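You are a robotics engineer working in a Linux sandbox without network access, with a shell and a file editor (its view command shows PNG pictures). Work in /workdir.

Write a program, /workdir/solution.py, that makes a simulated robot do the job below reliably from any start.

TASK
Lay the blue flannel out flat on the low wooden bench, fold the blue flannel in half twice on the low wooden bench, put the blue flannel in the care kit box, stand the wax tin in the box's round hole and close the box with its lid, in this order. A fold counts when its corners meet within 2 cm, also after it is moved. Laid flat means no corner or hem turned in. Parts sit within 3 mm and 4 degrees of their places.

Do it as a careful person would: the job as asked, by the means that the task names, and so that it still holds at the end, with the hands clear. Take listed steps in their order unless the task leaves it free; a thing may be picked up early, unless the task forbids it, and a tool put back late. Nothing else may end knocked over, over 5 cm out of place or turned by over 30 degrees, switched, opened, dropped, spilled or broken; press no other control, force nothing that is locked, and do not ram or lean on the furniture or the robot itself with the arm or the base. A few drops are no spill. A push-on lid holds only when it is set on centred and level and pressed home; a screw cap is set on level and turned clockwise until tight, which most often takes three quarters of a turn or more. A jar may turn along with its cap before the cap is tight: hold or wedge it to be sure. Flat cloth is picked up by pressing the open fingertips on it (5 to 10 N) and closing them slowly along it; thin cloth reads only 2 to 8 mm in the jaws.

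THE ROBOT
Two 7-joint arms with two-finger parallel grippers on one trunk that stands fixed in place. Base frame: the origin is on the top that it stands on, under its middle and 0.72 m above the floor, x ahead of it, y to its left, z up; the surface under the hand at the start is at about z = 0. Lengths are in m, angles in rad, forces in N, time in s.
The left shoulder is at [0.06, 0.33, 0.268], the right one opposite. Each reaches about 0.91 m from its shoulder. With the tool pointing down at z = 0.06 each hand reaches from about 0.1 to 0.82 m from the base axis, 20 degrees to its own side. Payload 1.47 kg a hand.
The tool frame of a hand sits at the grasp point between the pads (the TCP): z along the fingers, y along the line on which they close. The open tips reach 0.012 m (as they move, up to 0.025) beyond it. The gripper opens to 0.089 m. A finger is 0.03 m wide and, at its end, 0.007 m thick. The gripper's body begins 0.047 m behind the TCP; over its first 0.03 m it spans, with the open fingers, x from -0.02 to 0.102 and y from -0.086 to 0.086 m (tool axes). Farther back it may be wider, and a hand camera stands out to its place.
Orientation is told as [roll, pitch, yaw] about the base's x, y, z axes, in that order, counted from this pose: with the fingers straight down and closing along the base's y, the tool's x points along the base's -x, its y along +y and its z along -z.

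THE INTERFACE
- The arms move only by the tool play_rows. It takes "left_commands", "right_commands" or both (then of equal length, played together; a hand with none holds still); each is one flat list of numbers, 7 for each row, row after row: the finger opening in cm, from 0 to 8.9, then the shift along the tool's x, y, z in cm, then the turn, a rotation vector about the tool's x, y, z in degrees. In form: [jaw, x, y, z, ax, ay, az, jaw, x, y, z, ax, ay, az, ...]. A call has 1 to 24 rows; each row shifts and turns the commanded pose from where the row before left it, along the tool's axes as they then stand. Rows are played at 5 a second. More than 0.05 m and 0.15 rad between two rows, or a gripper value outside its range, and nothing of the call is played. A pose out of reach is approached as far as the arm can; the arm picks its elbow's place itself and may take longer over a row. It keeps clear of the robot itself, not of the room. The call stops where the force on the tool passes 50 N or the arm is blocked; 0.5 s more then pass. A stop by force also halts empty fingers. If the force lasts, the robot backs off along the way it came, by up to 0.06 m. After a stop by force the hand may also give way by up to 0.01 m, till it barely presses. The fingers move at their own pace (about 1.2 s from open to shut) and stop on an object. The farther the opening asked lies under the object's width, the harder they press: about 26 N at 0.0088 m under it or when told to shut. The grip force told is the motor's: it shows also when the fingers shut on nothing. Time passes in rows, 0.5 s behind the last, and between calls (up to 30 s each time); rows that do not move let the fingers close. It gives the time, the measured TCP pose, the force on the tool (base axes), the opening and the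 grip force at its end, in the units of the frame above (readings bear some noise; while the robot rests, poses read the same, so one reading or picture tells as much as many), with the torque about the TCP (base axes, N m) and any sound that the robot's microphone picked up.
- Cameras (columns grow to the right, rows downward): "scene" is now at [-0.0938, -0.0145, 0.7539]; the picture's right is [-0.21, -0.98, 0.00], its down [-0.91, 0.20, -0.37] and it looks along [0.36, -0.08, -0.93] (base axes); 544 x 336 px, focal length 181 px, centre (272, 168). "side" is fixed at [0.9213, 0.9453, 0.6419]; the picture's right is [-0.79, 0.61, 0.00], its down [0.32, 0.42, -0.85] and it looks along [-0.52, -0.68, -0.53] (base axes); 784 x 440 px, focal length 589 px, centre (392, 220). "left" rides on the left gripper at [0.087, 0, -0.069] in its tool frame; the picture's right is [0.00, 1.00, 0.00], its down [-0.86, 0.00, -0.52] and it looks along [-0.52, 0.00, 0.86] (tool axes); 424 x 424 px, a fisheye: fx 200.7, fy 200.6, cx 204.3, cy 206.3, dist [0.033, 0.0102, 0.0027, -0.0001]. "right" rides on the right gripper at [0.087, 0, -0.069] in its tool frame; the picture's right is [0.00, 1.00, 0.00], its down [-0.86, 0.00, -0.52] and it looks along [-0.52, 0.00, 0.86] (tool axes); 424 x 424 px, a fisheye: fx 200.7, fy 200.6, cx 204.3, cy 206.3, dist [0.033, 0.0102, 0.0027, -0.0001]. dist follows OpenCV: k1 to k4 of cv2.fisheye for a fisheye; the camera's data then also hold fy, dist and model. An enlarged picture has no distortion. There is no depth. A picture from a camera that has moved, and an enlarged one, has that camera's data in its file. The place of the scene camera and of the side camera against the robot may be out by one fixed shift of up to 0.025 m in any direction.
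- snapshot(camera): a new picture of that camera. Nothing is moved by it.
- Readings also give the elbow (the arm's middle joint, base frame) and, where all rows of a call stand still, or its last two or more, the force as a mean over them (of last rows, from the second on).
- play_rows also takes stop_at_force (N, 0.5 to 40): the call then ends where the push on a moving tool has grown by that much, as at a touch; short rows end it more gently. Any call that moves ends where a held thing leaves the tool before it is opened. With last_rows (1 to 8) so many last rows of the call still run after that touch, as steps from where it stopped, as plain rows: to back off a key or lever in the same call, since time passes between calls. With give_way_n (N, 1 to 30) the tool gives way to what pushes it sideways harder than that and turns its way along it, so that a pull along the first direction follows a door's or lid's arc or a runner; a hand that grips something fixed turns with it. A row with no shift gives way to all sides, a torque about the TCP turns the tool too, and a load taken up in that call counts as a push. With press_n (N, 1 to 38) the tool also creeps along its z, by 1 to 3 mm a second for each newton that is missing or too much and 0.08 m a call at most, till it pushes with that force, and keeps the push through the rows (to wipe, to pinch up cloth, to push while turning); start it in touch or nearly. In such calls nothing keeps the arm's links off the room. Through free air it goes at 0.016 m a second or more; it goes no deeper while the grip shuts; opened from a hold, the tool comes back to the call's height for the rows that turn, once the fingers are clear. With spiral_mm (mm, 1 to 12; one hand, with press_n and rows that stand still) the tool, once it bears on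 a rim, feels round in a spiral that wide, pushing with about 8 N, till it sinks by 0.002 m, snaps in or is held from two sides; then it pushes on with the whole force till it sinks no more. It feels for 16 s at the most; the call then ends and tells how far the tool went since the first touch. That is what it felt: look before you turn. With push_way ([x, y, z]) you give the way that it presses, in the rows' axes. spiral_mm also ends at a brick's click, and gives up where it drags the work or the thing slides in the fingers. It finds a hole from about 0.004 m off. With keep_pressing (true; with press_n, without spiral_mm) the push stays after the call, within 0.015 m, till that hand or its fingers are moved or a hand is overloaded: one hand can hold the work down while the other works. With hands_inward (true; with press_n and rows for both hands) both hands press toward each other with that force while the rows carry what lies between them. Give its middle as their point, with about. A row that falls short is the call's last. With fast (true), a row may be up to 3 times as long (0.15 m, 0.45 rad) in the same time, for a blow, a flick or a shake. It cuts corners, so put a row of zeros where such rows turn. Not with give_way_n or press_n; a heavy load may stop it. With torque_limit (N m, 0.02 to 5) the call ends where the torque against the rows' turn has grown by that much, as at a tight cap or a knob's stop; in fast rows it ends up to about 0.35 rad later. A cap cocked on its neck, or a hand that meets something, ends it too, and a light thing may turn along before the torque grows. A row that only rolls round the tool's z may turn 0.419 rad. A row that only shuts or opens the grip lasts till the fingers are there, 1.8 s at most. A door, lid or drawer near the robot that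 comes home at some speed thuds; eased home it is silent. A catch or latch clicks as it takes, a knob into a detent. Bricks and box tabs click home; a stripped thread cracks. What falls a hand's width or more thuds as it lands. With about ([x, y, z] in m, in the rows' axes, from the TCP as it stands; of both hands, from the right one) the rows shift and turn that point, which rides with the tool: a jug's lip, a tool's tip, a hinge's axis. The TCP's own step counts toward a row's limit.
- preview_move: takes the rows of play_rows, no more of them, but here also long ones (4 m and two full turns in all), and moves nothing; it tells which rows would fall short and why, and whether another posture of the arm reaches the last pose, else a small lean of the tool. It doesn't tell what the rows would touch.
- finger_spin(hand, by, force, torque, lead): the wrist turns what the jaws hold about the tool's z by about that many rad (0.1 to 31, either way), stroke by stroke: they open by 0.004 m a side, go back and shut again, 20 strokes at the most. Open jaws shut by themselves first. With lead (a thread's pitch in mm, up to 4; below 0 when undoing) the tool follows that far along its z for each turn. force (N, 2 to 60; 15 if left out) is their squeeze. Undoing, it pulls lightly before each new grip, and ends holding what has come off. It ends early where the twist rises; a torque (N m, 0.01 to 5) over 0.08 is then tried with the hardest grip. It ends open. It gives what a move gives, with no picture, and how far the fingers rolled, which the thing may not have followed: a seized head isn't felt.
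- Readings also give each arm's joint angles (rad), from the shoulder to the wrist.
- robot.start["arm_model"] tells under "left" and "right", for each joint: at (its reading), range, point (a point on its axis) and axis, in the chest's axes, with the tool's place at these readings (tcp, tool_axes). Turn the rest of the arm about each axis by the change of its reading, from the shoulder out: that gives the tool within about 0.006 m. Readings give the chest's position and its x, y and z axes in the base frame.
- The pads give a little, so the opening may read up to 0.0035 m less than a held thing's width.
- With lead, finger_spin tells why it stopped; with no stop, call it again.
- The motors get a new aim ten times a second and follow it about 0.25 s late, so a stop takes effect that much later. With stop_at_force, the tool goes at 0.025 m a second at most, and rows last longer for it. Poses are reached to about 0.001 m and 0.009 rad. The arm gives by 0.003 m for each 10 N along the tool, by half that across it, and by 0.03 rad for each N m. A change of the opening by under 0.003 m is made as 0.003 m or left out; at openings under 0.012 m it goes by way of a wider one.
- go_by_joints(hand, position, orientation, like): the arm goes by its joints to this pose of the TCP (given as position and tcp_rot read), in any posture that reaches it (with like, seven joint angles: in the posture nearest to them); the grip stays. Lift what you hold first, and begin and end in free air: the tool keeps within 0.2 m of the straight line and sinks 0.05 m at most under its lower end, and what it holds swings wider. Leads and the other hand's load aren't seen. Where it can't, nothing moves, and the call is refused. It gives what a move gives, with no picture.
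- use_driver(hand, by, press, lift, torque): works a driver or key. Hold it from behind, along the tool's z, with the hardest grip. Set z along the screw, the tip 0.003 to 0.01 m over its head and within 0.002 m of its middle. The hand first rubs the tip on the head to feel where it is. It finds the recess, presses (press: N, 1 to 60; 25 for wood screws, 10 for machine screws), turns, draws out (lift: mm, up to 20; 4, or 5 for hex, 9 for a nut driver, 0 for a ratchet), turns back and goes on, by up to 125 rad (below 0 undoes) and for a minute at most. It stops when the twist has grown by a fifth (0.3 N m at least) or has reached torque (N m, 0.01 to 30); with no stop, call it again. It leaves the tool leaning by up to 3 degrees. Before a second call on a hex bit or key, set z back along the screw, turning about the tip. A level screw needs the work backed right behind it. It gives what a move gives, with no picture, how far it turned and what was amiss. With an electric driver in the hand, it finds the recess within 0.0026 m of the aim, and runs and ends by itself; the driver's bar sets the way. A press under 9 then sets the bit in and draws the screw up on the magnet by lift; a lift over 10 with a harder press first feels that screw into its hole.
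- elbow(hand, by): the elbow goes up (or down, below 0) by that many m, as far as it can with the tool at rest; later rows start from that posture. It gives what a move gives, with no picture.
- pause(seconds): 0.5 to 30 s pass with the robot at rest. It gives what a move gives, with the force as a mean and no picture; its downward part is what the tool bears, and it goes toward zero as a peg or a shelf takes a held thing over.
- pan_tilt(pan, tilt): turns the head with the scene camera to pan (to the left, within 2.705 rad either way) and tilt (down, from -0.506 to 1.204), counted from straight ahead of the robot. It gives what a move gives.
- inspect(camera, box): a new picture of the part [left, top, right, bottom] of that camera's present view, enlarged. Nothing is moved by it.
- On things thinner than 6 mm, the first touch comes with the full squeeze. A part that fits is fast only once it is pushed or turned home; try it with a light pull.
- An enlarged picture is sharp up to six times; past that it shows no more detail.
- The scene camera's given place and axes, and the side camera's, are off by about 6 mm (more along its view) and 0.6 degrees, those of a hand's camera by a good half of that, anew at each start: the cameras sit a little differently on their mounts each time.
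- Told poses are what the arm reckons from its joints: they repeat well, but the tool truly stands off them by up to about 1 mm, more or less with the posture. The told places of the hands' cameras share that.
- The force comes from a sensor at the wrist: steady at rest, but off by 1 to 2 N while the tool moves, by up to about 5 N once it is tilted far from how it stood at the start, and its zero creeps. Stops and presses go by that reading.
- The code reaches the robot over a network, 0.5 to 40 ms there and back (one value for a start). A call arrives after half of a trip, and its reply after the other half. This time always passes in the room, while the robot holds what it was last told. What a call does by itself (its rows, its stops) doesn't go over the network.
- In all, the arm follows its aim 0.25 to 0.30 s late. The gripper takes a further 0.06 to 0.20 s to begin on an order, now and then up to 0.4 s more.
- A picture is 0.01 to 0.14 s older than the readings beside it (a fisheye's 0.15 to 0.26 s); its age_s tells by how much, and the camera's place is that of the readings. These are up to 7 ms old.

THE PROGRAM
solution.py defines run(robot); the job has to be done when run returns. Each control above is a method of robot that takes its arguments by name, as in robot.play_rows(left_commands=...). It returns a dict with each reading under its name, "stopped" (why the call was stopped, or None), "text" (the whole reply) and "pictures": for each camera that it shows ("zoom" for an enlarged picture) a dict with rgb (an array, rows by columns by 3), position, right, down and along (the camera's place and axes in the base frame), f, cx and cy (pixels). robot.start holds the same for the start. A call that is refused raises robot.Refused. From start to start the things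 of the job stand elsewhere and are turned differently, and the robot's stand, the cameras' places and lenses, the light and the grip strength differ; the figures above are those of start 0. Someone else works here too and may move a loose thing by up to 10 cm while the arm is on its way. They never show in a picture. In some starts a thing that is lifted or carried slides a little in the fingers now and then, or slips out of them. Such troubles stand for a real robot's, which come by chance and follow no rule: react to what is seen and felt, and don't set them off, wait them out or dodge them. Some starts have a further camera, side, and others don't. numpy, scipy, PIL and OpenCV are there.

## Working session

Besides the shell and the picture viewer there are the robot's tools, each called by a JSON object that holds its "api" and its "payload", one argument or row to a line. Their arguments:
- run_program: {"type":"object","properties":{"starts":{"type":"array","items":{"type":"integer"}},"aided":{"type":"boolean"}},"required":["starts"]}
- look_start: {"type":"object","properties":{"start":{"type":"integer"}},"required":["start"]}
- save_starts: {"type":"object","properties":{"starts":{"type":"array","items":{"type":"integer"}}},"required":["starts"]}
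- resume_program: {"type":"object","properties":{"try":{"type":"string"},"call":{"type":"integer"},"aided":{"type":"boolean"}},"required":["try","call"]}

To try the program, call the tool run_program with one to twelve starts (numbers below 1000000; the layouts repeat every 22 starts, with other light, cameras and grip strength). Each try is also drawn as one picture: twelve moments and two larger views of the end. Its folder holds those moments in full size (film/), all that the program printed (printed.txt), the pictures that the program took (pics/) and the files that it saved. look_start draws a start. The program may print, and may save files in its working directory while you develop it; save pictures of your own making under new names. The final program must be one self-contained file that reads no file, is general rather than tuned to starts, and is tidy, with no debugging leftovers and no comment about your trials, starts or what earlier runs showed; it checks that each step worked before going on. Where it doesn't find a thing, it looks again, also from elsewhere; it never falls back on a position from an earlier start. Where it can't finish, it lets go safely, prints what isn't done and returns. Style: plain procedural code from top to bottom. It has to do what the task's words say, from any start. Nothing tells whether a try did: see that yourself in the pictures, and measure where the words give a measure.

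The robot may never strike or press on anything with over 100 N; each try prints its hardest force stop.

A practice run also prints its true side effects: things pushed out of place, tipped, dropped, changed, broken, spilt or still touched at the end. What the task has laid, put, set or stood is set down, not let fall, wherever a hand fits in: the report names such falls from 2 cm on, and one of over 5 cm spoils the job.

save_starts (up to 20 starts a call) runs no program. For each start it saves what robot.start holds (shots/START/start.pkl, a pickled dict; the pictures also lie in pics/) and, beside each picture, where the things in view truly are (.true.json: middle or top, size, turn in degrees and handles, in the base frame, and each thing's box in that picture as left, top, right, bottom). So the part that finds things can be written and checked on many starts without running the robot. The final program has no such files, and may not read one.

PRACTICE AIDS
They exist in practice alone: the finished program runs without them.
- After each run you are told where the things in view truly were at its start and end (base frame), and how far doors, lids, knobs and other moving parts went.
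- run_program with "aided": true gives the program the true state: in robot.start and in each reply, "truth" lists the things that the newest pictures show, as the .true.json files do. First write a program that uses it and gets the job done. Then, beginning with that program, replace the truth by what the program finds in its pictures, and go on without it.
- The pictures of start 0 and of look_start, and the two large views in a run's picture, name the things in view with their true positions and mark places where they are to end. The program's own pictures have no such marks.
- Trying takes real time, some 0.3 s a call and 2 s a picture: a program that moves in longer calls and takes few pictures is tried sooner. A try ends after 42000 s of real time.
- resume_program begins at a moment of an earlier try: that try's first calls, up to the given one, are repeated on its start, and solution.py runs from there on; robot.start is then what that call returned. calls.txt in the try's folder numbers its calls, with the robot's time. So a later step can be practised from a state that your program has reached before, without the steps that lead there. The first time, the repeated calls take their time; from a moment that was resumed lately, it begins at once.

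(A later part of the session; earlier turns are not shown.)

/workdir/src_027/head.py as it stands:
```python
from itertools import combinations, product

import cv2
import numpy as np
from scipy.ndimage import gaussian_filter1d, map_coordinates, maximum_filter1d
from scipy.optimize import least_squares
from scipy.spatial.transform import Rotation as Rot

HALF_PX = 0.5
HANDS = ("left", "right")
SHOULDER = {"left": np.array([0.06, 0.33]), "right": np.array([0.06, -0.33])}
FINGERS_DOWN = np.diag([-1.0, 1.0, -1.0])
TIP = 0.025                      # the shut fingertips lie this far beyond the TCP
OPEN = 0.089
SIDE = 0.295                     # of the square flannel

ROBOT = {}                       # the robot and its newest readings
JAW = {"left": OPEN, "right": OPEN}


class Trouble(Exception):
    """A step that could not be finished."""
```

```bash
cd /workdir && cat src/head.py src/devlog.py src/motion.py
```

```text
from itertools import combinations, permutations, product

import cv2
import numpy as np
from scipy.ndimage import gaussian_filter1d, map_coordinates, maximum_filter1d
from scipy.optimize import least_squares
from scipy.spatial.transform import Rotation as Rot

HALF_PX = 0.5
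HANDS = ("left", "right")
SHOULDER = {"left": np.array([0.06, 0.33]), "right": np.array([0.06, -0.33])}
FINGERS_DOWN = np.diag([-1.0, 1.0, -1.0])
TIP = 0.025                      # the shut fingertips lie this far beyond the TCP
OPEN = 0.089
SIDE = 0.295                     # of the square flannel

ROBOT = {}                       # the robot and its newest readings
JAW = {"left": OPEN, "right": OPEN}
AT = {}                          # where the things were last seen


class Trouble(Exception):
    """A step that could not be finished."""

import pickle, time, traceback
np.set_printoptions(precision=4, suppress=True, linewidth=200)
EVENTS = []
TAG = [""]
SIDECAM = {}
T0 = time.time()

def log(*a):
    with open("log.txt", "a") as f:
        print(f"[{ROBOT.get('clock', 0):6.1f} {time.time() - T0:5.0f}]", *a, file=f)

def note_picture(pic):
    EVENTS.append({"tag": TAG[0], "camera": pic["camera"], "position": pic["position"], "cx": pic["cx"], "clock": ROBOT["clock"], "truth": ROBOT.get("truth"),
                   "mount": {k: v.copy() for k, v in MOUNT.items()}, "pose": {h: measured(h) for h in HANDS}})
    pickle.dump(EVENTS, open("events.pkl", "wb"))

def truth(name):
    for e in [ROBOT] + EVENTS[::-1] + [ROBOT["robot"].start]:
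        for t in e.get("truth") or []:
            if t["name"] == name:
                return t

def show(tag, *hands):
    for h in hands or HANDS:
        log(tag, h, measured(h), "F", ROBOT[h + "_wrist_force"], "w", ROBOT[h + "_grip_width"], ROBOT[h + "_grasp_force"], "q", ROBOT[h + "_joint angles"])

def spy(tag, point, size=0.2):
    start = SIDECAM or ROBOT["robot"].start["pictures"]
    if "side" not in start:
        return
    TAG[0] = tag
    pic = start["side"]
    u, v = project(pic, point)
    r = size * pic["f"] / np.linalg.norm(point - pic["position"])
    box = np.clip([u - r, v - r * 0.56, u + r, v + r * 0.56], 0, [784, 440, 784, 440])
    if box[2] - box[0] > 20 and box[3] - box[1] > 10:
        picture("side", box)
    t = truth("blue flannel")
    log(tag, "true", t["own_corners"], t["top_z"], t["lies_open"])

STAT = []
V = {}

def check(name, place, share):
    t = truth({"box": "care kit box", "lid": "maple box lid", "tin": "red wax tin"}[name])
    if t:
        log("check", name, TAG[0], "share %.2f" % share, "err mm", ((place[:2] - t["centre"][:2]) * 1000).round(1), "deg", np.degrees(wrap(place[2] - np.radians(t["yaw"]), np.pi)).round(1) * (name != "tin"),
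            "z", place[3].round(4), place[4:], "true", t["centre"], t["tilt"])

def cloth_stat(shown, view):
    t = truth("blue flannel")
    text = "\n %.0fs s%s a%.2f" % (ROBOT["clock"], shown, view["area"] / SIDE**2)
    if t:
        oc = np.array(t["own_corners"])
        d = np.sort(np.linalg.norm(oc[:, None] - oc[None], axis=-1)[np.triu_indices(4, 1)])
        log("seen", shown, "true", t["own_corners"], t["lies_open"], t["top_z"])
        d = (d * 1000).round().astype(int)
        text += " %s o%.2f z%.0f" % (d[-1:] if d[-1] < 120 else d[:2] if d[1] < 120 else d[:4], t["lies_open"], t["top_z"] * 1000)
    STAT.append(text + ":")

def note_bite(hands):
    for hand in hands:
        show("bite", hand)
    STAT.append("/".join("%s%.1f" % (hand[0], width(hand) * 1000) for hand in hands))

def corner_name(point):
    t = truth("blue flannel")
    if not t:
        return "?"
    d = np.linalg.norm(np.array(t["own_corners"])[:, :2] - point, axis=1)
    return str(d.argmin()) if d.min() < 0.012 else "x"

def note_corners(corners):
    log("corners", [(corner_name(c["point"]), c["point"], round(c["doubt"], 1)) for c in corners])

def note_pair(corners, first, held):
    STAT.append("pair(%s)" % " ".join(h[0] + corner_name(corners[h]["point"]) + "*" * (h == first) for h in HANDS) + "drag%.0f" % (1000 * np.linalg.norm(held[:2] - corners[first]["grip"][:2])))

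def note_trouble(trouble):
    log(traceback.format_exc())
    STAT.append("!! " + str(trouble).replace("the commanded pose", "|").split("|")[0][:90])

def note_call(name):
    if name not in ("snapshot", "inspect"):
        with open("moves.txt", "a") as f:
            print("%.1f" % ROBOT["clock"], name, *[x for h in HANDS for x in (h[0], measured(h)[:4].round(3), np.round(ROBOT[h + "_joint angles"], 2), ROBOT[h + "_grip_width"], ROBOT[h + "_grasp_force"])], file=f)

# ---------------------------------------------------------------- moving
# A pose is [x, y, z, yaw, lean x, lean y, opening]: the place of the shut fingertips, the unwrapped turn about the
# vertical, a lean as a level rotation vector, and the finger opening.

STILL = np.array([0.003, 0.003, 0.003, 0.02, 0.02, 0.02])


def call(name, **arguments):
    reply = getattr(ROBOT["robot"], name)(**arguments)
    ROBOT.update(reply)
    note_call(name)
    return reply


def other(hand):
    return HANDS[hand == "left"]


def heading(angle):
    return np.array([np.cos(angle), np.sin(angle)])


def angle_of(v):
    return np.arctan2(v[..., 1], v[..., 0])


def wrap(angle, period=2 * np.pi):
    return (angle + period / 2) % period - period / 2


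def left_of(v):
    return np.stack([-v[..., 1], v[..., 0]], -1)


def pose(xy, z, yaw, jaw, toward=(0.0, 0.0)):
    """toward: the level direction that the wrist leans to, as long as the lean in rad."""
    return np.array([xy[0], xy[1], z, yaw, -toward[1], toward[0], jaw], float)


def tool_axes(p):
    return (Rot.from_rotvec([p[4], p[5], 0]) * Rot.from_euler("z", p[3])).as_matrix() @ FINGERS_DOWN


def pose_of(tip, axes, about, jaw):
    """The pose of fingertips with these tool axes, its yaw within half a turn of about."""
    lean = np.cross([0, 0, 1.0], -axes[:, 2])
    lean = unit(lean) * np.arctan2(np.linalg.norm(lean), -axes[2, 2])
    upright = Rot.from_rotvec(-lean).as_matrix() @ axes @ FINGERS_DOWN
    return np.r_[tip, about + wrap(angle_of(upright[:2, 0]) - about), lean[:2], jaw]


def measured(hand):
    axes = Rot.from_euler("xyz", ROBOT[hand + "_tcp_rot"]).as_matrix() @ FINGERS_DOWN
    tip = np.array(ROBOT[hand + "_position"]) + TIP * axes[:, 2]
    wrist = ROBOT[hand + "_joint angles"][6] * (1 if hand == "left" else -1)
    return pose_of(tip, axes, angle_of(tip[:2] - SHOULDER[hand]) - np.pi + wrist, JAW[hand])


def width(hand):
    return ROBOT[hand + "_grip_width"]


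def holds(hand):
    return JAW[hand] == 0 and width(hand) > 0.0008


def must(stopped):
    if stopped:
        raise Trouble(stopped)


def changed(p, xy=None, z=None, yaw=None, jaw=None, toward=None):
    return pose(p[:2] if xy is None else xy, p[2] if z is None else z, p[3] if yaw is None else yaw,
                p[6] if jaw is None else jaw, (p[5], -p[4]) if toward is None else toward)


def play(tracks, **options):
    """Plays rows of poses, one list for each hand that moves."""
    rows = {}
    for hand, track in tracks.items():
        track = [measured(hand)] + list(track)
        axes = [tool_axes(p) for p in track]
        tcp = [p[:3] - TIP * a[:, 2] for p, a in zip(track, axes)]
        rows[hand] = [[np.clip(track[k + 1][6], 0, OPEN) * 100, *(axes[k].T @ (tcp[k + 1] - tcp[k]) * 100),
                       *Rot.from_matrix(axes[k].T @ axes[k + 1]).as_rotvec(degrees=True)] for k in range(len(track) - 1)]
    for first in range(0, len(rows[hand]), 24):
        part = {hand: np.round(r[first:first + 24], 4) for hand, r in rows.items()}
        reply = call("play_rows", **{hand + "_commands": r.ravel().tolist() for hand, r in part.items()}, **options)
        JAW.update({hand: r[-1, 0] / 100 for hand, r in part.items()})
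        if reply["stopped"]:
            log("stopped", reply["stopped"])
            return reply["stopped"]
    for hand, track in tracks.items():
        if np.linalg.norm((measured(hand) - track[-1])[:3]) > 0.012 and "press_n" not in options:
            log("fell short", hand, track[-1], reply["text"])
            return "the %s hand fell short" % hand
    return None


def move(paths, step=0.04, turn=0.13, jaw_step=1.0, rest=0, **options):
    """Moves one hand or both through the given poses in straight lines; tells why it was stopped, if it was."""
    paths = {hand: np.vstack([measured(hand), path]) for hand, path in paths.items()}
    tracks = {hand: [] for hand in paths}
    steps = np.broadcast_to(step, len(next(iter(paths.values()))) - 1)
    for k, length in enumerate(steps):
        count = 1
        for path in paths.values():
            d = path[k + 1] - path[k]
            count = max(count, np.linalg.norm(d[:3]) / length, np.linalg.norm(d[3:6]) / turn, abs(d[6]) / jaw_step)
        count = int(np.ceil(count - 1e-6))
        for hand, path in paths.items():
            tracks[hand] += list(np.linspace(path[k], path[k + 1], count + 1)[1:])
    return play({hand: track + track[-1:] * rest for hand, track in tracks.items()}, **options)


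def segment_gap(a, b, c, d):
    """Distance between the segments ab and cd; below zero where they cross."""
    def to_segment(p, s, t):
        along = np.clip(((p - s) * (t - s)).sum(-1) / (((t - s) ** 2).sum(-1) + 1e-12), 0, 1)
        return np.linalg.norm(p - s - along[..., None] * (t - s), axis=-1)
    gap = np.minimum(np.minimum(to_segment(a, c, d), to_segment(b, c, d)), np.minimum(to_segment(c, a, b), to_segment(d, a, b)))
    crossing = (cross(b - a, c - a) * cross(b - a, d - a) < 0) & (cross(d - c, a - c) * cross(d - c, b - c) < 0)
    return np.where(crossing, -gap, gap)


def reach_room(hand, xy):
    """How far inside its upright working range a hand is at this place."""
    out = np.linalg.norm(xy - SHOULDER[hand], axis=-1)
    return np.minimum(np.minimum(0.71 - out, out - 0.25), np.minimum(np.linalg.norm(xy - SHOULDER[other(hand)], axis=-1), np.linalg.norm(xy, axis=-1)) - 0.16)


def pair_room(left, right):
    apart = segment_gap(SHOULDER["left"], left, SHOULDER["right"], right) - 0.10
    return np.minimum(np.minimum(reach_room("left", left), reach_room("right", right)), apart)


def hand_balls(hand, p):
    """Balls that enclose a hand and its forearm: centres and radii."""
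    linkage = 0.025 + p[6] / 2
    local = np.array([[0, 0, -0.015, 0.02], [0, linkage, -0.06, 0.02], [0, -linkage, -0.06, 0.02], [0, 0.02, -0.1, 0.04],
                      [0, -0.02, -0.1, 0.04], [0, 0.02, -0.14, 0.04], [0, -0.02, -0.14, 0.04], [0, 0, -0.2, 0.047], [0, 0, -0.26, 0.05],
                      [0.094, 0, -0.11, 0.025], [0.06, 0, -0.135, 0.015], [-0.036, 0, -0.125, 0.023]])
    centres = p[:3] + local[:, :3] @ tool_axes(p).T
    back = np.r_[SHOULDER[hand], 0.55] - centres[8]
    forearm = centres[8] + np.outer([0.076, 0.15, 0.22, 0.29], unit(back))
    return np.vstack([centres, forearm]), np.r_[local[:, 3], [0.058] * 4]


def hands_gap(left, right):
    (a, ra), (b, rb) = hand_balls("left", left), hand_balls("right", right)
    return (np.linalg.norm(a[:, None] - b[None], axis=-1) - ra[:, None] - rb[None]).min()


def way_gap(left, right):
    """The least gap between the hands along two paths that are followed together."""
    return min(hands_gap(a, b) for k in range(len(left) - 1)
               for a, b in zip(np.linspace(left[k], left[k + 1], 9), np.linspace(right[k], right[k + 1], 9)))


def wrist_room(hand, path):
    """How far the wrist stays from the ends of its turn along a path."""
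    path = np.atleast_2d(path)
    return (3.05 - np.abs(path[:, 3] - angle_of(path[:, :2] - SHOULDER[hand]) + np.pi)).min()


def leaned(hand, p):
    """The pose with the wrist leaned toward the shoulder as far as the reach asks."""
    out = p[:2] - SHOULDER[hand]
    short = np.linalg.norm(out) - (0.056 + np.sqrt(0.649**2 - (p[2] + 0.004) ** 2))
    return p if short <= 0 else changed(p, toward=-unit(out) * min(short / 0.24, 0.6))


def turned(path, by):
    return np.asarray(path) + [0, 0, 0, by, 0, 0, 0]


def best_turn(hand, path, period=np.pi):
    """The path with the hand turned by whole periods so that the wrist has room and least to turn."""
    now = measured(hand)[3]
    choices = [turned(path, k * period) for k in range(-8, 9)]
    return min(choices, key=lambda c: abs(np.atleast_2d(c)[0, 3] - now) - 30 * min(wrist_room(hand, c) - 0.4, 0))


def best_turns(paths):
    """As best_turn for two hands, which also have to keep clear of each other; None where they can't. A hand that holds
    something stays turned as it is."""
    choices = {hand: [c for c in (turned(paths[hand], k * np.pi) for k in ([0] if holds(hand) else range(-5, 6))) if wrist_room(hand, c) > 0.1]
               for hand in HANDS}
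    best, least = None, np.inf
    for left, right in product(choices["left"], choices["right"]):
        gap = way_gap(left, right)
        cost = -300 * min(gap - 0.025, 0) + sum(abs(c[0, 3] - measured(hand)[3]) - 20 * min(wrist_room(hand, c) - 0.4, 0)
                                                for hand, c in zip(HANDS, (left, right)))
        if gap > 0.004 and cost < least:
            best, least = {"left": left, "right": right}, cost
    return best


def within_turn(hand, xy, yaw):
    toward = angle_of(xy - SHOULDER[hand])
    return np.clip(yaw, toward - 5.6, toward - 0.65)


def parked(hand):
    xy, now = SHOULDER[hand] + 0.33 * heading(-0.6 if hand == "right" else 0.45), measured(hand)
    return pose(xy, 0.2, within_turn(hand, xy, now[3]), now[6])


def arc(hand, start, end):
    """About the poses that a hand passes when its joints turn evenly from one pose to the other."""
    path, out = np.linspace(start, end, 12), np.array([start[:2], end[:2]]) - SHOULDER[hand]
    path[:, :2] = SHOULDER[hand] + (np.linspace(*np.linalg.norm(out, axis=1), 12) * heading(np.linspace(*angle_of(out), 12))).T
    return path


def go(hand, p):
    """Brings a hand to a pose by its joints, with the elbow above the line from the shoulder to the hand."""
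    if (np.abs(p - measured(hand))[:6] < STILL).all() and abs(ROBOT[hand + "_joint angles"][2]) < 0.2:
        return
    axes, out, sign = tool_axes(p), angle_of(p[:2] - SHOULDER[hand]), -1 if hand == "left" else 1
    try:
        stopped = call("go_by_joints", hand=hand, position=(p[:3] - TIP * axes[:, 2]).tolist(),
                       orientation=Rot.from_matrix(axes @ FINGERS_DOWN).as_euler("xyz").tolist(),
                       like=[sign * out, 0.1, 0, 2.1, 0, 0.9, sign * (out - p[3] - np.pi)])["stopped"]
    except ROBOT["robot"].Refused as refusal:
        log("refused", hand, p, refusal)
        STAT.append("refused")
        stopped = move({hand: arc(hand, measured(hand), changed(p, jaw=JAW[hand]))[1:]})
    if stopped:
        raise Trouble("the %s hand was stopped on its way: %s" % (hand, stopped))


def route_gap(route):
    """The least gap between the hands when they go to these poses one after the other."""
    at, least = {hand: measured(hand) for hand in HANDS}, np.inf
    for hand, goal in route:
        for at[hand] in arc(hand, at[hand], goal)[1:]:
            least = min(least, hands_gap(at["left"], at["right"]))
    return least


def travel(goals):
    """Brings hands to new poses, well above the bench and clear of each other. An empty hand that has no goal steps aside."""
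    goals = {**{hand: parked(hand) for hand in HANDS if not holds(hand)}, **goals}
    legs, aside = list(goals.items()), [(hand, parked(hand)) for hand in goals]
    routes = [before + after for before in ([], aside[:1], aside[1:], aside, aside[::-1]) for after in (legs, legs[::-1])]
    now = {hand: measured(hand) for hand in HANDS}
    last = hands_gap(*({**now, **goals}[hand] for hand in HANDS))
    route = max(routes, key=lambda route: min(route_gap(route), 0.03, last - 0.002))
    if route_gap(route) < min(0.0, hands_gap(now["left"], now["right"]) - 0.002):
        raise Trouble("the hands would meet")
    for hand, goal in route:
        go(hand, goal)


def picture(camera, box=None):
    reply = call("snapshot", camera=camera) if box is None else call("inspect", camera=camera, box=[int(v) for v in box])
    pic = dict(reply["pictures"][camera if box is None else "zoom"], camera=camera)
    note_picture(pic)
    return pic


def enlarged(pic, points):
    """A new, enlarged picture of the part of a camera's present view that holds these points."""
    uv = project(pic, points)
    size = np.clip(np.ptp(uv, axis=0).max(), 72, 420)
    corner = np.clip((uv.min(0) + uv.max(0) - size) / 2, 0, 423 - size)
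    return picture(pic["camera"], [*corner, *(corner.astype(int) + int(size))])


def look_pose(hand, xy, height, yaw, ahead=None, aside=0.0):
    """The pose that holds the hand's camera at this height with the place that far ahead of it and to its left, or as near
    to that as the robot's own body allows."""
    ahead = 0.13 * height if ahead is None else ahead
    xy = xy + (0.087 - ahead) * heading(yaw) - aside * left_of(heading(yaw))
    for post, least in ((np.zeros(2), 0.17), (SHOULDER[other(hand)], 0.23), (SHOULDER[hand], 0.25)):
        xy = post + unit(xy - post) * max(np.linalg.norm(xy - post), least)
    return leaned(hand, pose(xy, height - 0.094, within_turn(hand, xy, yaw), OPEN))


def look_from(hand, p):
    travel({hand: p})
    play({hand: [changed(measured(hand), jaw=OPEN)]})
    return picture(hand)


def look_down(xy, height, yaw=None, **offsets):
    """A picture from the left hand above a place."""
    xy = np.asarray(xy, float)[:2]
    yaw = within_turn("left", xy, measured("left")[3] if yaw is None else yaw)
    return look_from("left", look_pose("left", xy, height, yaw, **offsets))
```

```bash
cd /workdir && cat src/plan.py src/find.py src/e7.py
```

```text
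# ---------------------------------------------------------------- where to work

def rectangle(centre, yaw, size):
    """Corners, counter-clockwise."""
    a, b = heading(yaw) * size[0] / 2, left_of(heading(yaw)) * size[1] / 2
    return np.asarray(centre)[:2] + np.array([a + b, b - a, -a - b, a - b])


def outside(shape, other):
    """How far the points of other lie beyond the best-parting edge of a convex, counter-clockwise shape."""
    edges = np.roll(shape, -1, -2) - shape
    edges = edges / np.linalg.norm(edges, axis=-1, keepdims=True)
    return cross(other[..., None, :, :] - shape[..., :, None, :], edges[..., :, None, :]).min(-1).max(-1)


def inside(shape, other):
    """How far all points of other lie within a convex, counter-clockwise shape."""
    edges = np.roll(shape, -1, 0) - shape
    return (cross(edges[:, None], other[..., None, :, :] - shape[:, None]) / np.linalg.norm(edges, axis=1)[:, None]).min((-2, -1))


def shapes_gap(a, b):
    return np.maximum(outside(a, b), outside(b, a))


def footprint(name):
    return rectangle(AT[name], AT[name][2], BOX)


def things():
    """The outlines of all that stands on the bench but the flannel."""
    return [footprint("box"), footprint("lid"), rectangle(AT["tin"], 0, (2 * TIN_RADIUS,) * 2), rectangle((0, 0), 0, (0.18, 0.12)),
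            *(rectangle(SHOULDER[hand], 0, (0.13, 0.13)) for hand in HANDS)]


def clearance(shapes):
    """How far convex shapes stay from the things on the bench, and inside the part of it that those things mark out."""
    bench = cv2.convexHull(np.vstack(things()).astype(np.float32))[:, 0].astype(float)
    return np.min([0.02 + inside(bench, shapes)] + [shapes_gap(shapes, thing) for thing in things()], 0)


def finger_room(p):
    """The gap between the fingers of a hand that stands on the bench and the things on it."""
    return min(shapes_gap(rectangle(p, p[3], (0.03, p[6] + 0.02)), thing) for thing in things())


def point_gaps(points, shape):
    """How far each point lies outside a convex, counter-clockwise shape."""
    return outside(shape, points[..., None, :])


def places(yaws):
    """A grid of places in front of the robot, each with all these directions."""
    x, y, yaw = (g.ravel() for g in np.meshgrid(np.arange(0.24, 0.56, 0.01), np.arange(-0.3, 0.31, 0.01), yaws))
    return np.stack([x, y], 1), heading(yaw).T


def work_place(trailing):
    """Where to lay the flannel: its middle and the direction from the right hand to the left. trailing is +1 where the
    flannel is to lie to the left of that direction, else -1."""
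    centre, along = places(np.radians(np.arange(0, 181, 7.5)))
    across = along * SIDE / 2
    ahead = left_of(across)
    front, rear = (1.3, 1.0) if trailing > 0 else (1.0, 1.3)
    room = clearance(centre[:, None] + np.stack([across + front * ahead, front * ahead - across, -across - rear * ahead, across - rear * ahead], 1))
    back = trailing * ahead
    arms = np.min([pair_room(centre + 0.9 * across + k * back, centre - 0.9 * across + k * back) for k in (1.5, -0.9)], 0)
    for hand, sign in zip(HANDS, (1, -1)):
        arms = np.minimum(arms, 0.665 - np.linalg.norm(centre + 0.9 * sign * across + 1.5 * back - SHOULDER[hand], axis=1))
    best = (np.minimum(room, arms + 0.015) + 0.1 * np.minimum(arms, 0.05) + 0.1 * np.minimum(room, 0.05)).argmax()
    log("work place", centre[best], along[best], "room", room[best], "arms", arms[best])
    return centre[best], along[best]


def drag_end(hand, anchor, start):
    """Where a hand can drag the flannel to, away from the anchor, so that it trails over free bench within the other hand's reach."""
    way = heading(np.radians(np.arange(0, 360, 5))).T
    end, tail, side = anchor + 0.37 * way, anchor + 0.1 * way, 0.07 * left_of(way)
    room = clearance(np.stack([end + side, tail + side, tail - side, end - side], 1))
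    arms = pair_room(end, tail) if hand == "left" else pair_room(tail, end)
    best = (np.minimum(np.minimum(room, arms), 0.03) - 0.05 * np.linalg.norm(end - start, axis=1)).argmax()
    log("drag end", hand, anchor, end[best], room[best], arms[best])
    return end[best]


def laying_room(middle, across, way, half):
    """The room for both arms when they lay a fold down along way, the hands half to either side and tipped forward at the end."""
    rooms = [pair_room(middle + k * way + half * across, middle + k * way - half * across) for k in (-0.18, 0.08)]
    rooms += [0.72 - np.linalg.norm(middle + 0.23 * way + sign * half * across - SHOULDER[hand], axis=1) for hand, sign in zip(HANDS, (1, -1))]
    return np.min(rooms, 0)


def second_room(middle, across):
    """The room for arms and wrists when the hands, side by side and with their cameras outward, make the second fold."""
    way = -left_of(across)
    rooms = [laying_room(middle, across, way, 0.12)]
    for k, (hand, sign) in product((-0.18, 0.08), zip(HANDS, (1, -1))):
        out = middle + k * way + 0.1 * sign * across - SHOULDER[hand]
        rooms.append(0.15 * (np.abs(wrap(angle_of(-sign * across) - angle_of(out))) - 0.25))
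    return np.min(rooms, 0)


def strip_place(along_now):
    """Where to lay the flannel down in its first fold, so that both hands can make the second: its middle, and the way to its crease."""
    centre, along = places(angle_of(along_now) + np.radians(np.arange(-60, 61, 7.5)))
    second = second_room(centre, left_of(along) * np.sign(along[:, :1]))
    scores = []
    for side in (1, -1):
        way, end = side * left_of(along), along * SIDE / 2
        quad = np.stack([end + 0.1 * way, 0.1 * way - end, -end - 0.14 * way, end - 0.14 * way], 1)[:, ::side]
        rooms = np.array([clearance(centre[:, None] + quad), laying_room(centre, along, way, 0.136), second])
        scores.append(np.minimum(rooms.min(0), 0.05) + 0.1 * np.minimum(rooms, 0.07).sum(0) + 0.01 * along @ along_now + 0.01 * side * V["side"])
        log("strip", side, centre[scores[-1].argmax()], np.degrees(angle_of(along[scores[-1].argmax()])).round(), rooms[:, scores[-1].argmax()])
    k, best = np.unravel_index(np.argmax(scores), np.shape(scores))
    return centre[best], (1 - 2 * k) * left_of(along[best])

# ---------------------------------------------------------------- looking for things

SWEEPS = ([(0.69, 0.27), (0.47, 0.05), (0.25, -0.17)], [(0.3, 0.45), (0.55, -0.05), (0.22, 0.02)])
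MIDDLE = np.array([0.45, 0.05])


def sweep(k):
    """Pictures of the whole bench, from high up."""
    TAG[0] = "sweep"
    return [look_down(xy, 0.42, -2.4, ahead=0.04) for xy in SWEEPS[k % 2]]


def guess(name, pics, centre, half):
    """A thing's place in these pictures, or None. The lid may lie on the bench, on the box or against it."""
    rough, fit, heights = {"box": (rough_box, fit_box, [RIM]), "lid": (rough_lid, fit_lid, [LID_TOP, LID_SEATED, 0.03]),
                           "tin": (rough_tin, fit_tin, [TIN_TOP])}[name]
    best, most = None, -1.0
    for z in heights:
        place = rough(pics, centre, half, z)
        if place is not None:
            place, share = fit(pics, place)
            best, most = (place, share) if share > most else (best, most)
        if most > 0.7:
            break
    return best, most


def search(name, pics=None):
    """The rough place of a thing, wherever on the bench it is."""
    for k in range(4):
        pics = pics or sweep(k)
        if name == "flannel":
            views = [view for view in (cloth_view(pic, pic["position"], 0.45) for pic in pics) if view]
            place = max(views, key=lambda view: view["area"] * (1 + view["whole"]))["centre"] if views else None
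        else:
            place = guess(name, pics, MIDDLE, 0.55)[0]
        if place is not None:
            return place
        pics = None
    raise Trouble("the %s is nowhere to be seen" % name)


def locate(name, yaw=None):
    """Measures the box, the lid or the tin from above; returns that picture."""
    for k in range(5):
        TAG[0] = name
        pic = look_down(AT[name], 0.22 if name == "tin" else 0.33, yaw, aside=(0, 0, 0.03, -0.03, 0)[k])
        place, share = guess(name, [pic], AT[name], 0.3)
        if place is None or (k == 2 and share < 0.4):
            AT[name] = search(name)
            continue
        moved, AT[name] = np.linalg.norm(place[:2] - AT[name][:2]), place
        check(name, place, share)
        if moved < 0.03 and share > (0.5 if k < 3 else 0.25):
            return pic
    raise Trouble("could not measure the " + name)


def margin_round(outline, margin):
    out = outline - outline.mean(0)
    return np.c_[outline + margin * out / np.linalg.norm(out, axis=1)[:, None], np.zeros(len(out))]


def see_flannel(height):
    """A view of the whole flannel from above, from an enlarged picture if that shows it whole."""
    for _ in range(5):
        TAG[0] = "flannel"
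        z = 0.012 if "box" in AT and point_gaps(AT["flannel"], footprint("box")) < 0 else 0.002
        view = cloth_view(look_down(AT["flannel"], height), AT["flannel"], z=z)
        if view is None:
            AT["flannel"] = search("flannel")
            continue
        AT["flannel"] = (view["outline"].min(0) + view["outline"].max(0)) / 2
        if view["whole"]:
            TAG[0] = "zoom"
            close = cloth_view(enlarged(view["pic"], margin_round(view["outline"], 0.02)), AT["flannel"], z=z)
            return close if close and close["whole"] else view
        height = min(height + 0.06, 0.45)
    raise Trouble("could not see the whole flannel")


def circle(hand, outline, enlarge=True):
    """Plain and enlarged pictures of what lies within an outline, from up to four sides."""
    centre, radius = cv2.minEnclosingCircle(outline.astype(np.float32))
    centre, height = np.array(centre), np.clip(2 * radius + 0.05, 0.28, 0.4)
    turns = angle_of(centre - SHOULDER[hand]) - 1.0 - 0.95 * np.arange(4)
    plain, close = [], []
    for yaw, ahead, aside, higher in zip(turns, (0.07, 0.04, 0.03, 0.08), (0.06, -0.06, 0.06, -0.06), (0.04, 0, 0, 0.04)):
        p = look_pose(hand, centre, height + higher, yaw, ahead, aside)
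        if holds(other(hand)) and route_gap([(hand, p)]) < 0.015:
            continue
        TAG[0] = "survey"
        plain.append(look_from(hand, p))
        TAG[0] = "close"
        if enlarge:
            close.append(enlarged(plain[-1], margin_round(outline, 0.02)))
    if not MOUNT[hand].any():
        calibrate(hand, ROBOT["bench pictures"] + plain, centre)
        ROBOT["bench pictures"] += plain
    return plain, close


def corners_around(hand, outline):
    """The likely corners of the flannel within an outline, and the flannel's own outline."""
    plain, close = ([view for view in (cloth_view(pic, outline.mean(0), 0.32) for pic in pics) if view] for pics in circle(hand, outline))
    if not plain:
        raise Trouble("the flannel is not where it was")
    corners = likely_corners(close)
    note_corners(corners)
    return corners, max(plain, key=lambda view: view["area"] * (1 + view["whole"]))["outline"]


def find_things(pics):
    for name in ("box", "lid", "tin"):
        AT[name] = search(name, pics)
        check(name, AT[name], 1)


def survey():
    """Finds all four things, and how the left camera sits on its hand."""
    pics = sweep(0)
    learn_bench(pics)
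    ROBOT["bench pictures"] = list(pics)
    AT["flannel"] = search("flannel", pics)
    for k in range(3):
        circle("left", rectangle(AT["flannel"] + 0.1 * np.sign(k) * heading(2.5 * k), 0, (0.2, 0.2)), enlarge=False)
        if MOUNT["left"].any():
            return find_things(pics)
    raise Trouble("could not find how the camera sits on the hand")

ORDER = XORDER

def run(robot):
    ROBOT.update(robot.start, robot=robot)
    k = int(np.argmin(np.linalg.norm(np.array(ORDER) - robot.start["left_position"], axis=1)))
    early = k % 2
    V.update({"inset": (0.012, 0.016)[k // 2 % 2], "hemward": (0, 1)[k // 4 % 2], "stroke n": (4, 2.5)[k // 3 % 2], "side": (1, -1)[k // 6 % 2], "inside": (0.03, 0.034)[k // 2 % 2], "limit": 400, "tries": 5})
    t1, t2 = (0.0, 0.35, 0.35)[k % 3], 0.55
    V["land1"] = ((0.242, 0.155, t1 * (k % 3 == 2)), (0.117, 0.111, t1 * (1 if k % 3 == 2 else 0.3)), (0.025, 0.02, t1), (0, 0.009, t1))
    V["land2"] = ((0.235, 0.151, t2 * early), (0.11, 0.107, t2 * (1 if early else 0.3)), (0.025, 0.023, t2), (0, 0.012, t2))
    V.update(XVAR)
    log(k, V); print("k", k)
    for part in (survey, pack_flannel, lambda: persist(place_tin, "tin"), lambda: persist(place_lid, "lid")):
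        try:
            part()
        except Trouble as e:
            note_trouble(e); free_hands()
        except Exception:
            log(traceback.format_exc()); STAT.append(traceback.format_exc()[-150:])
            free_hands()
        STAT.append("@%.0f\n" % ROBOT["clock"])
    travel({})
    log("STAT", *STAT)
    print("real", round(time.time() - T0))
```

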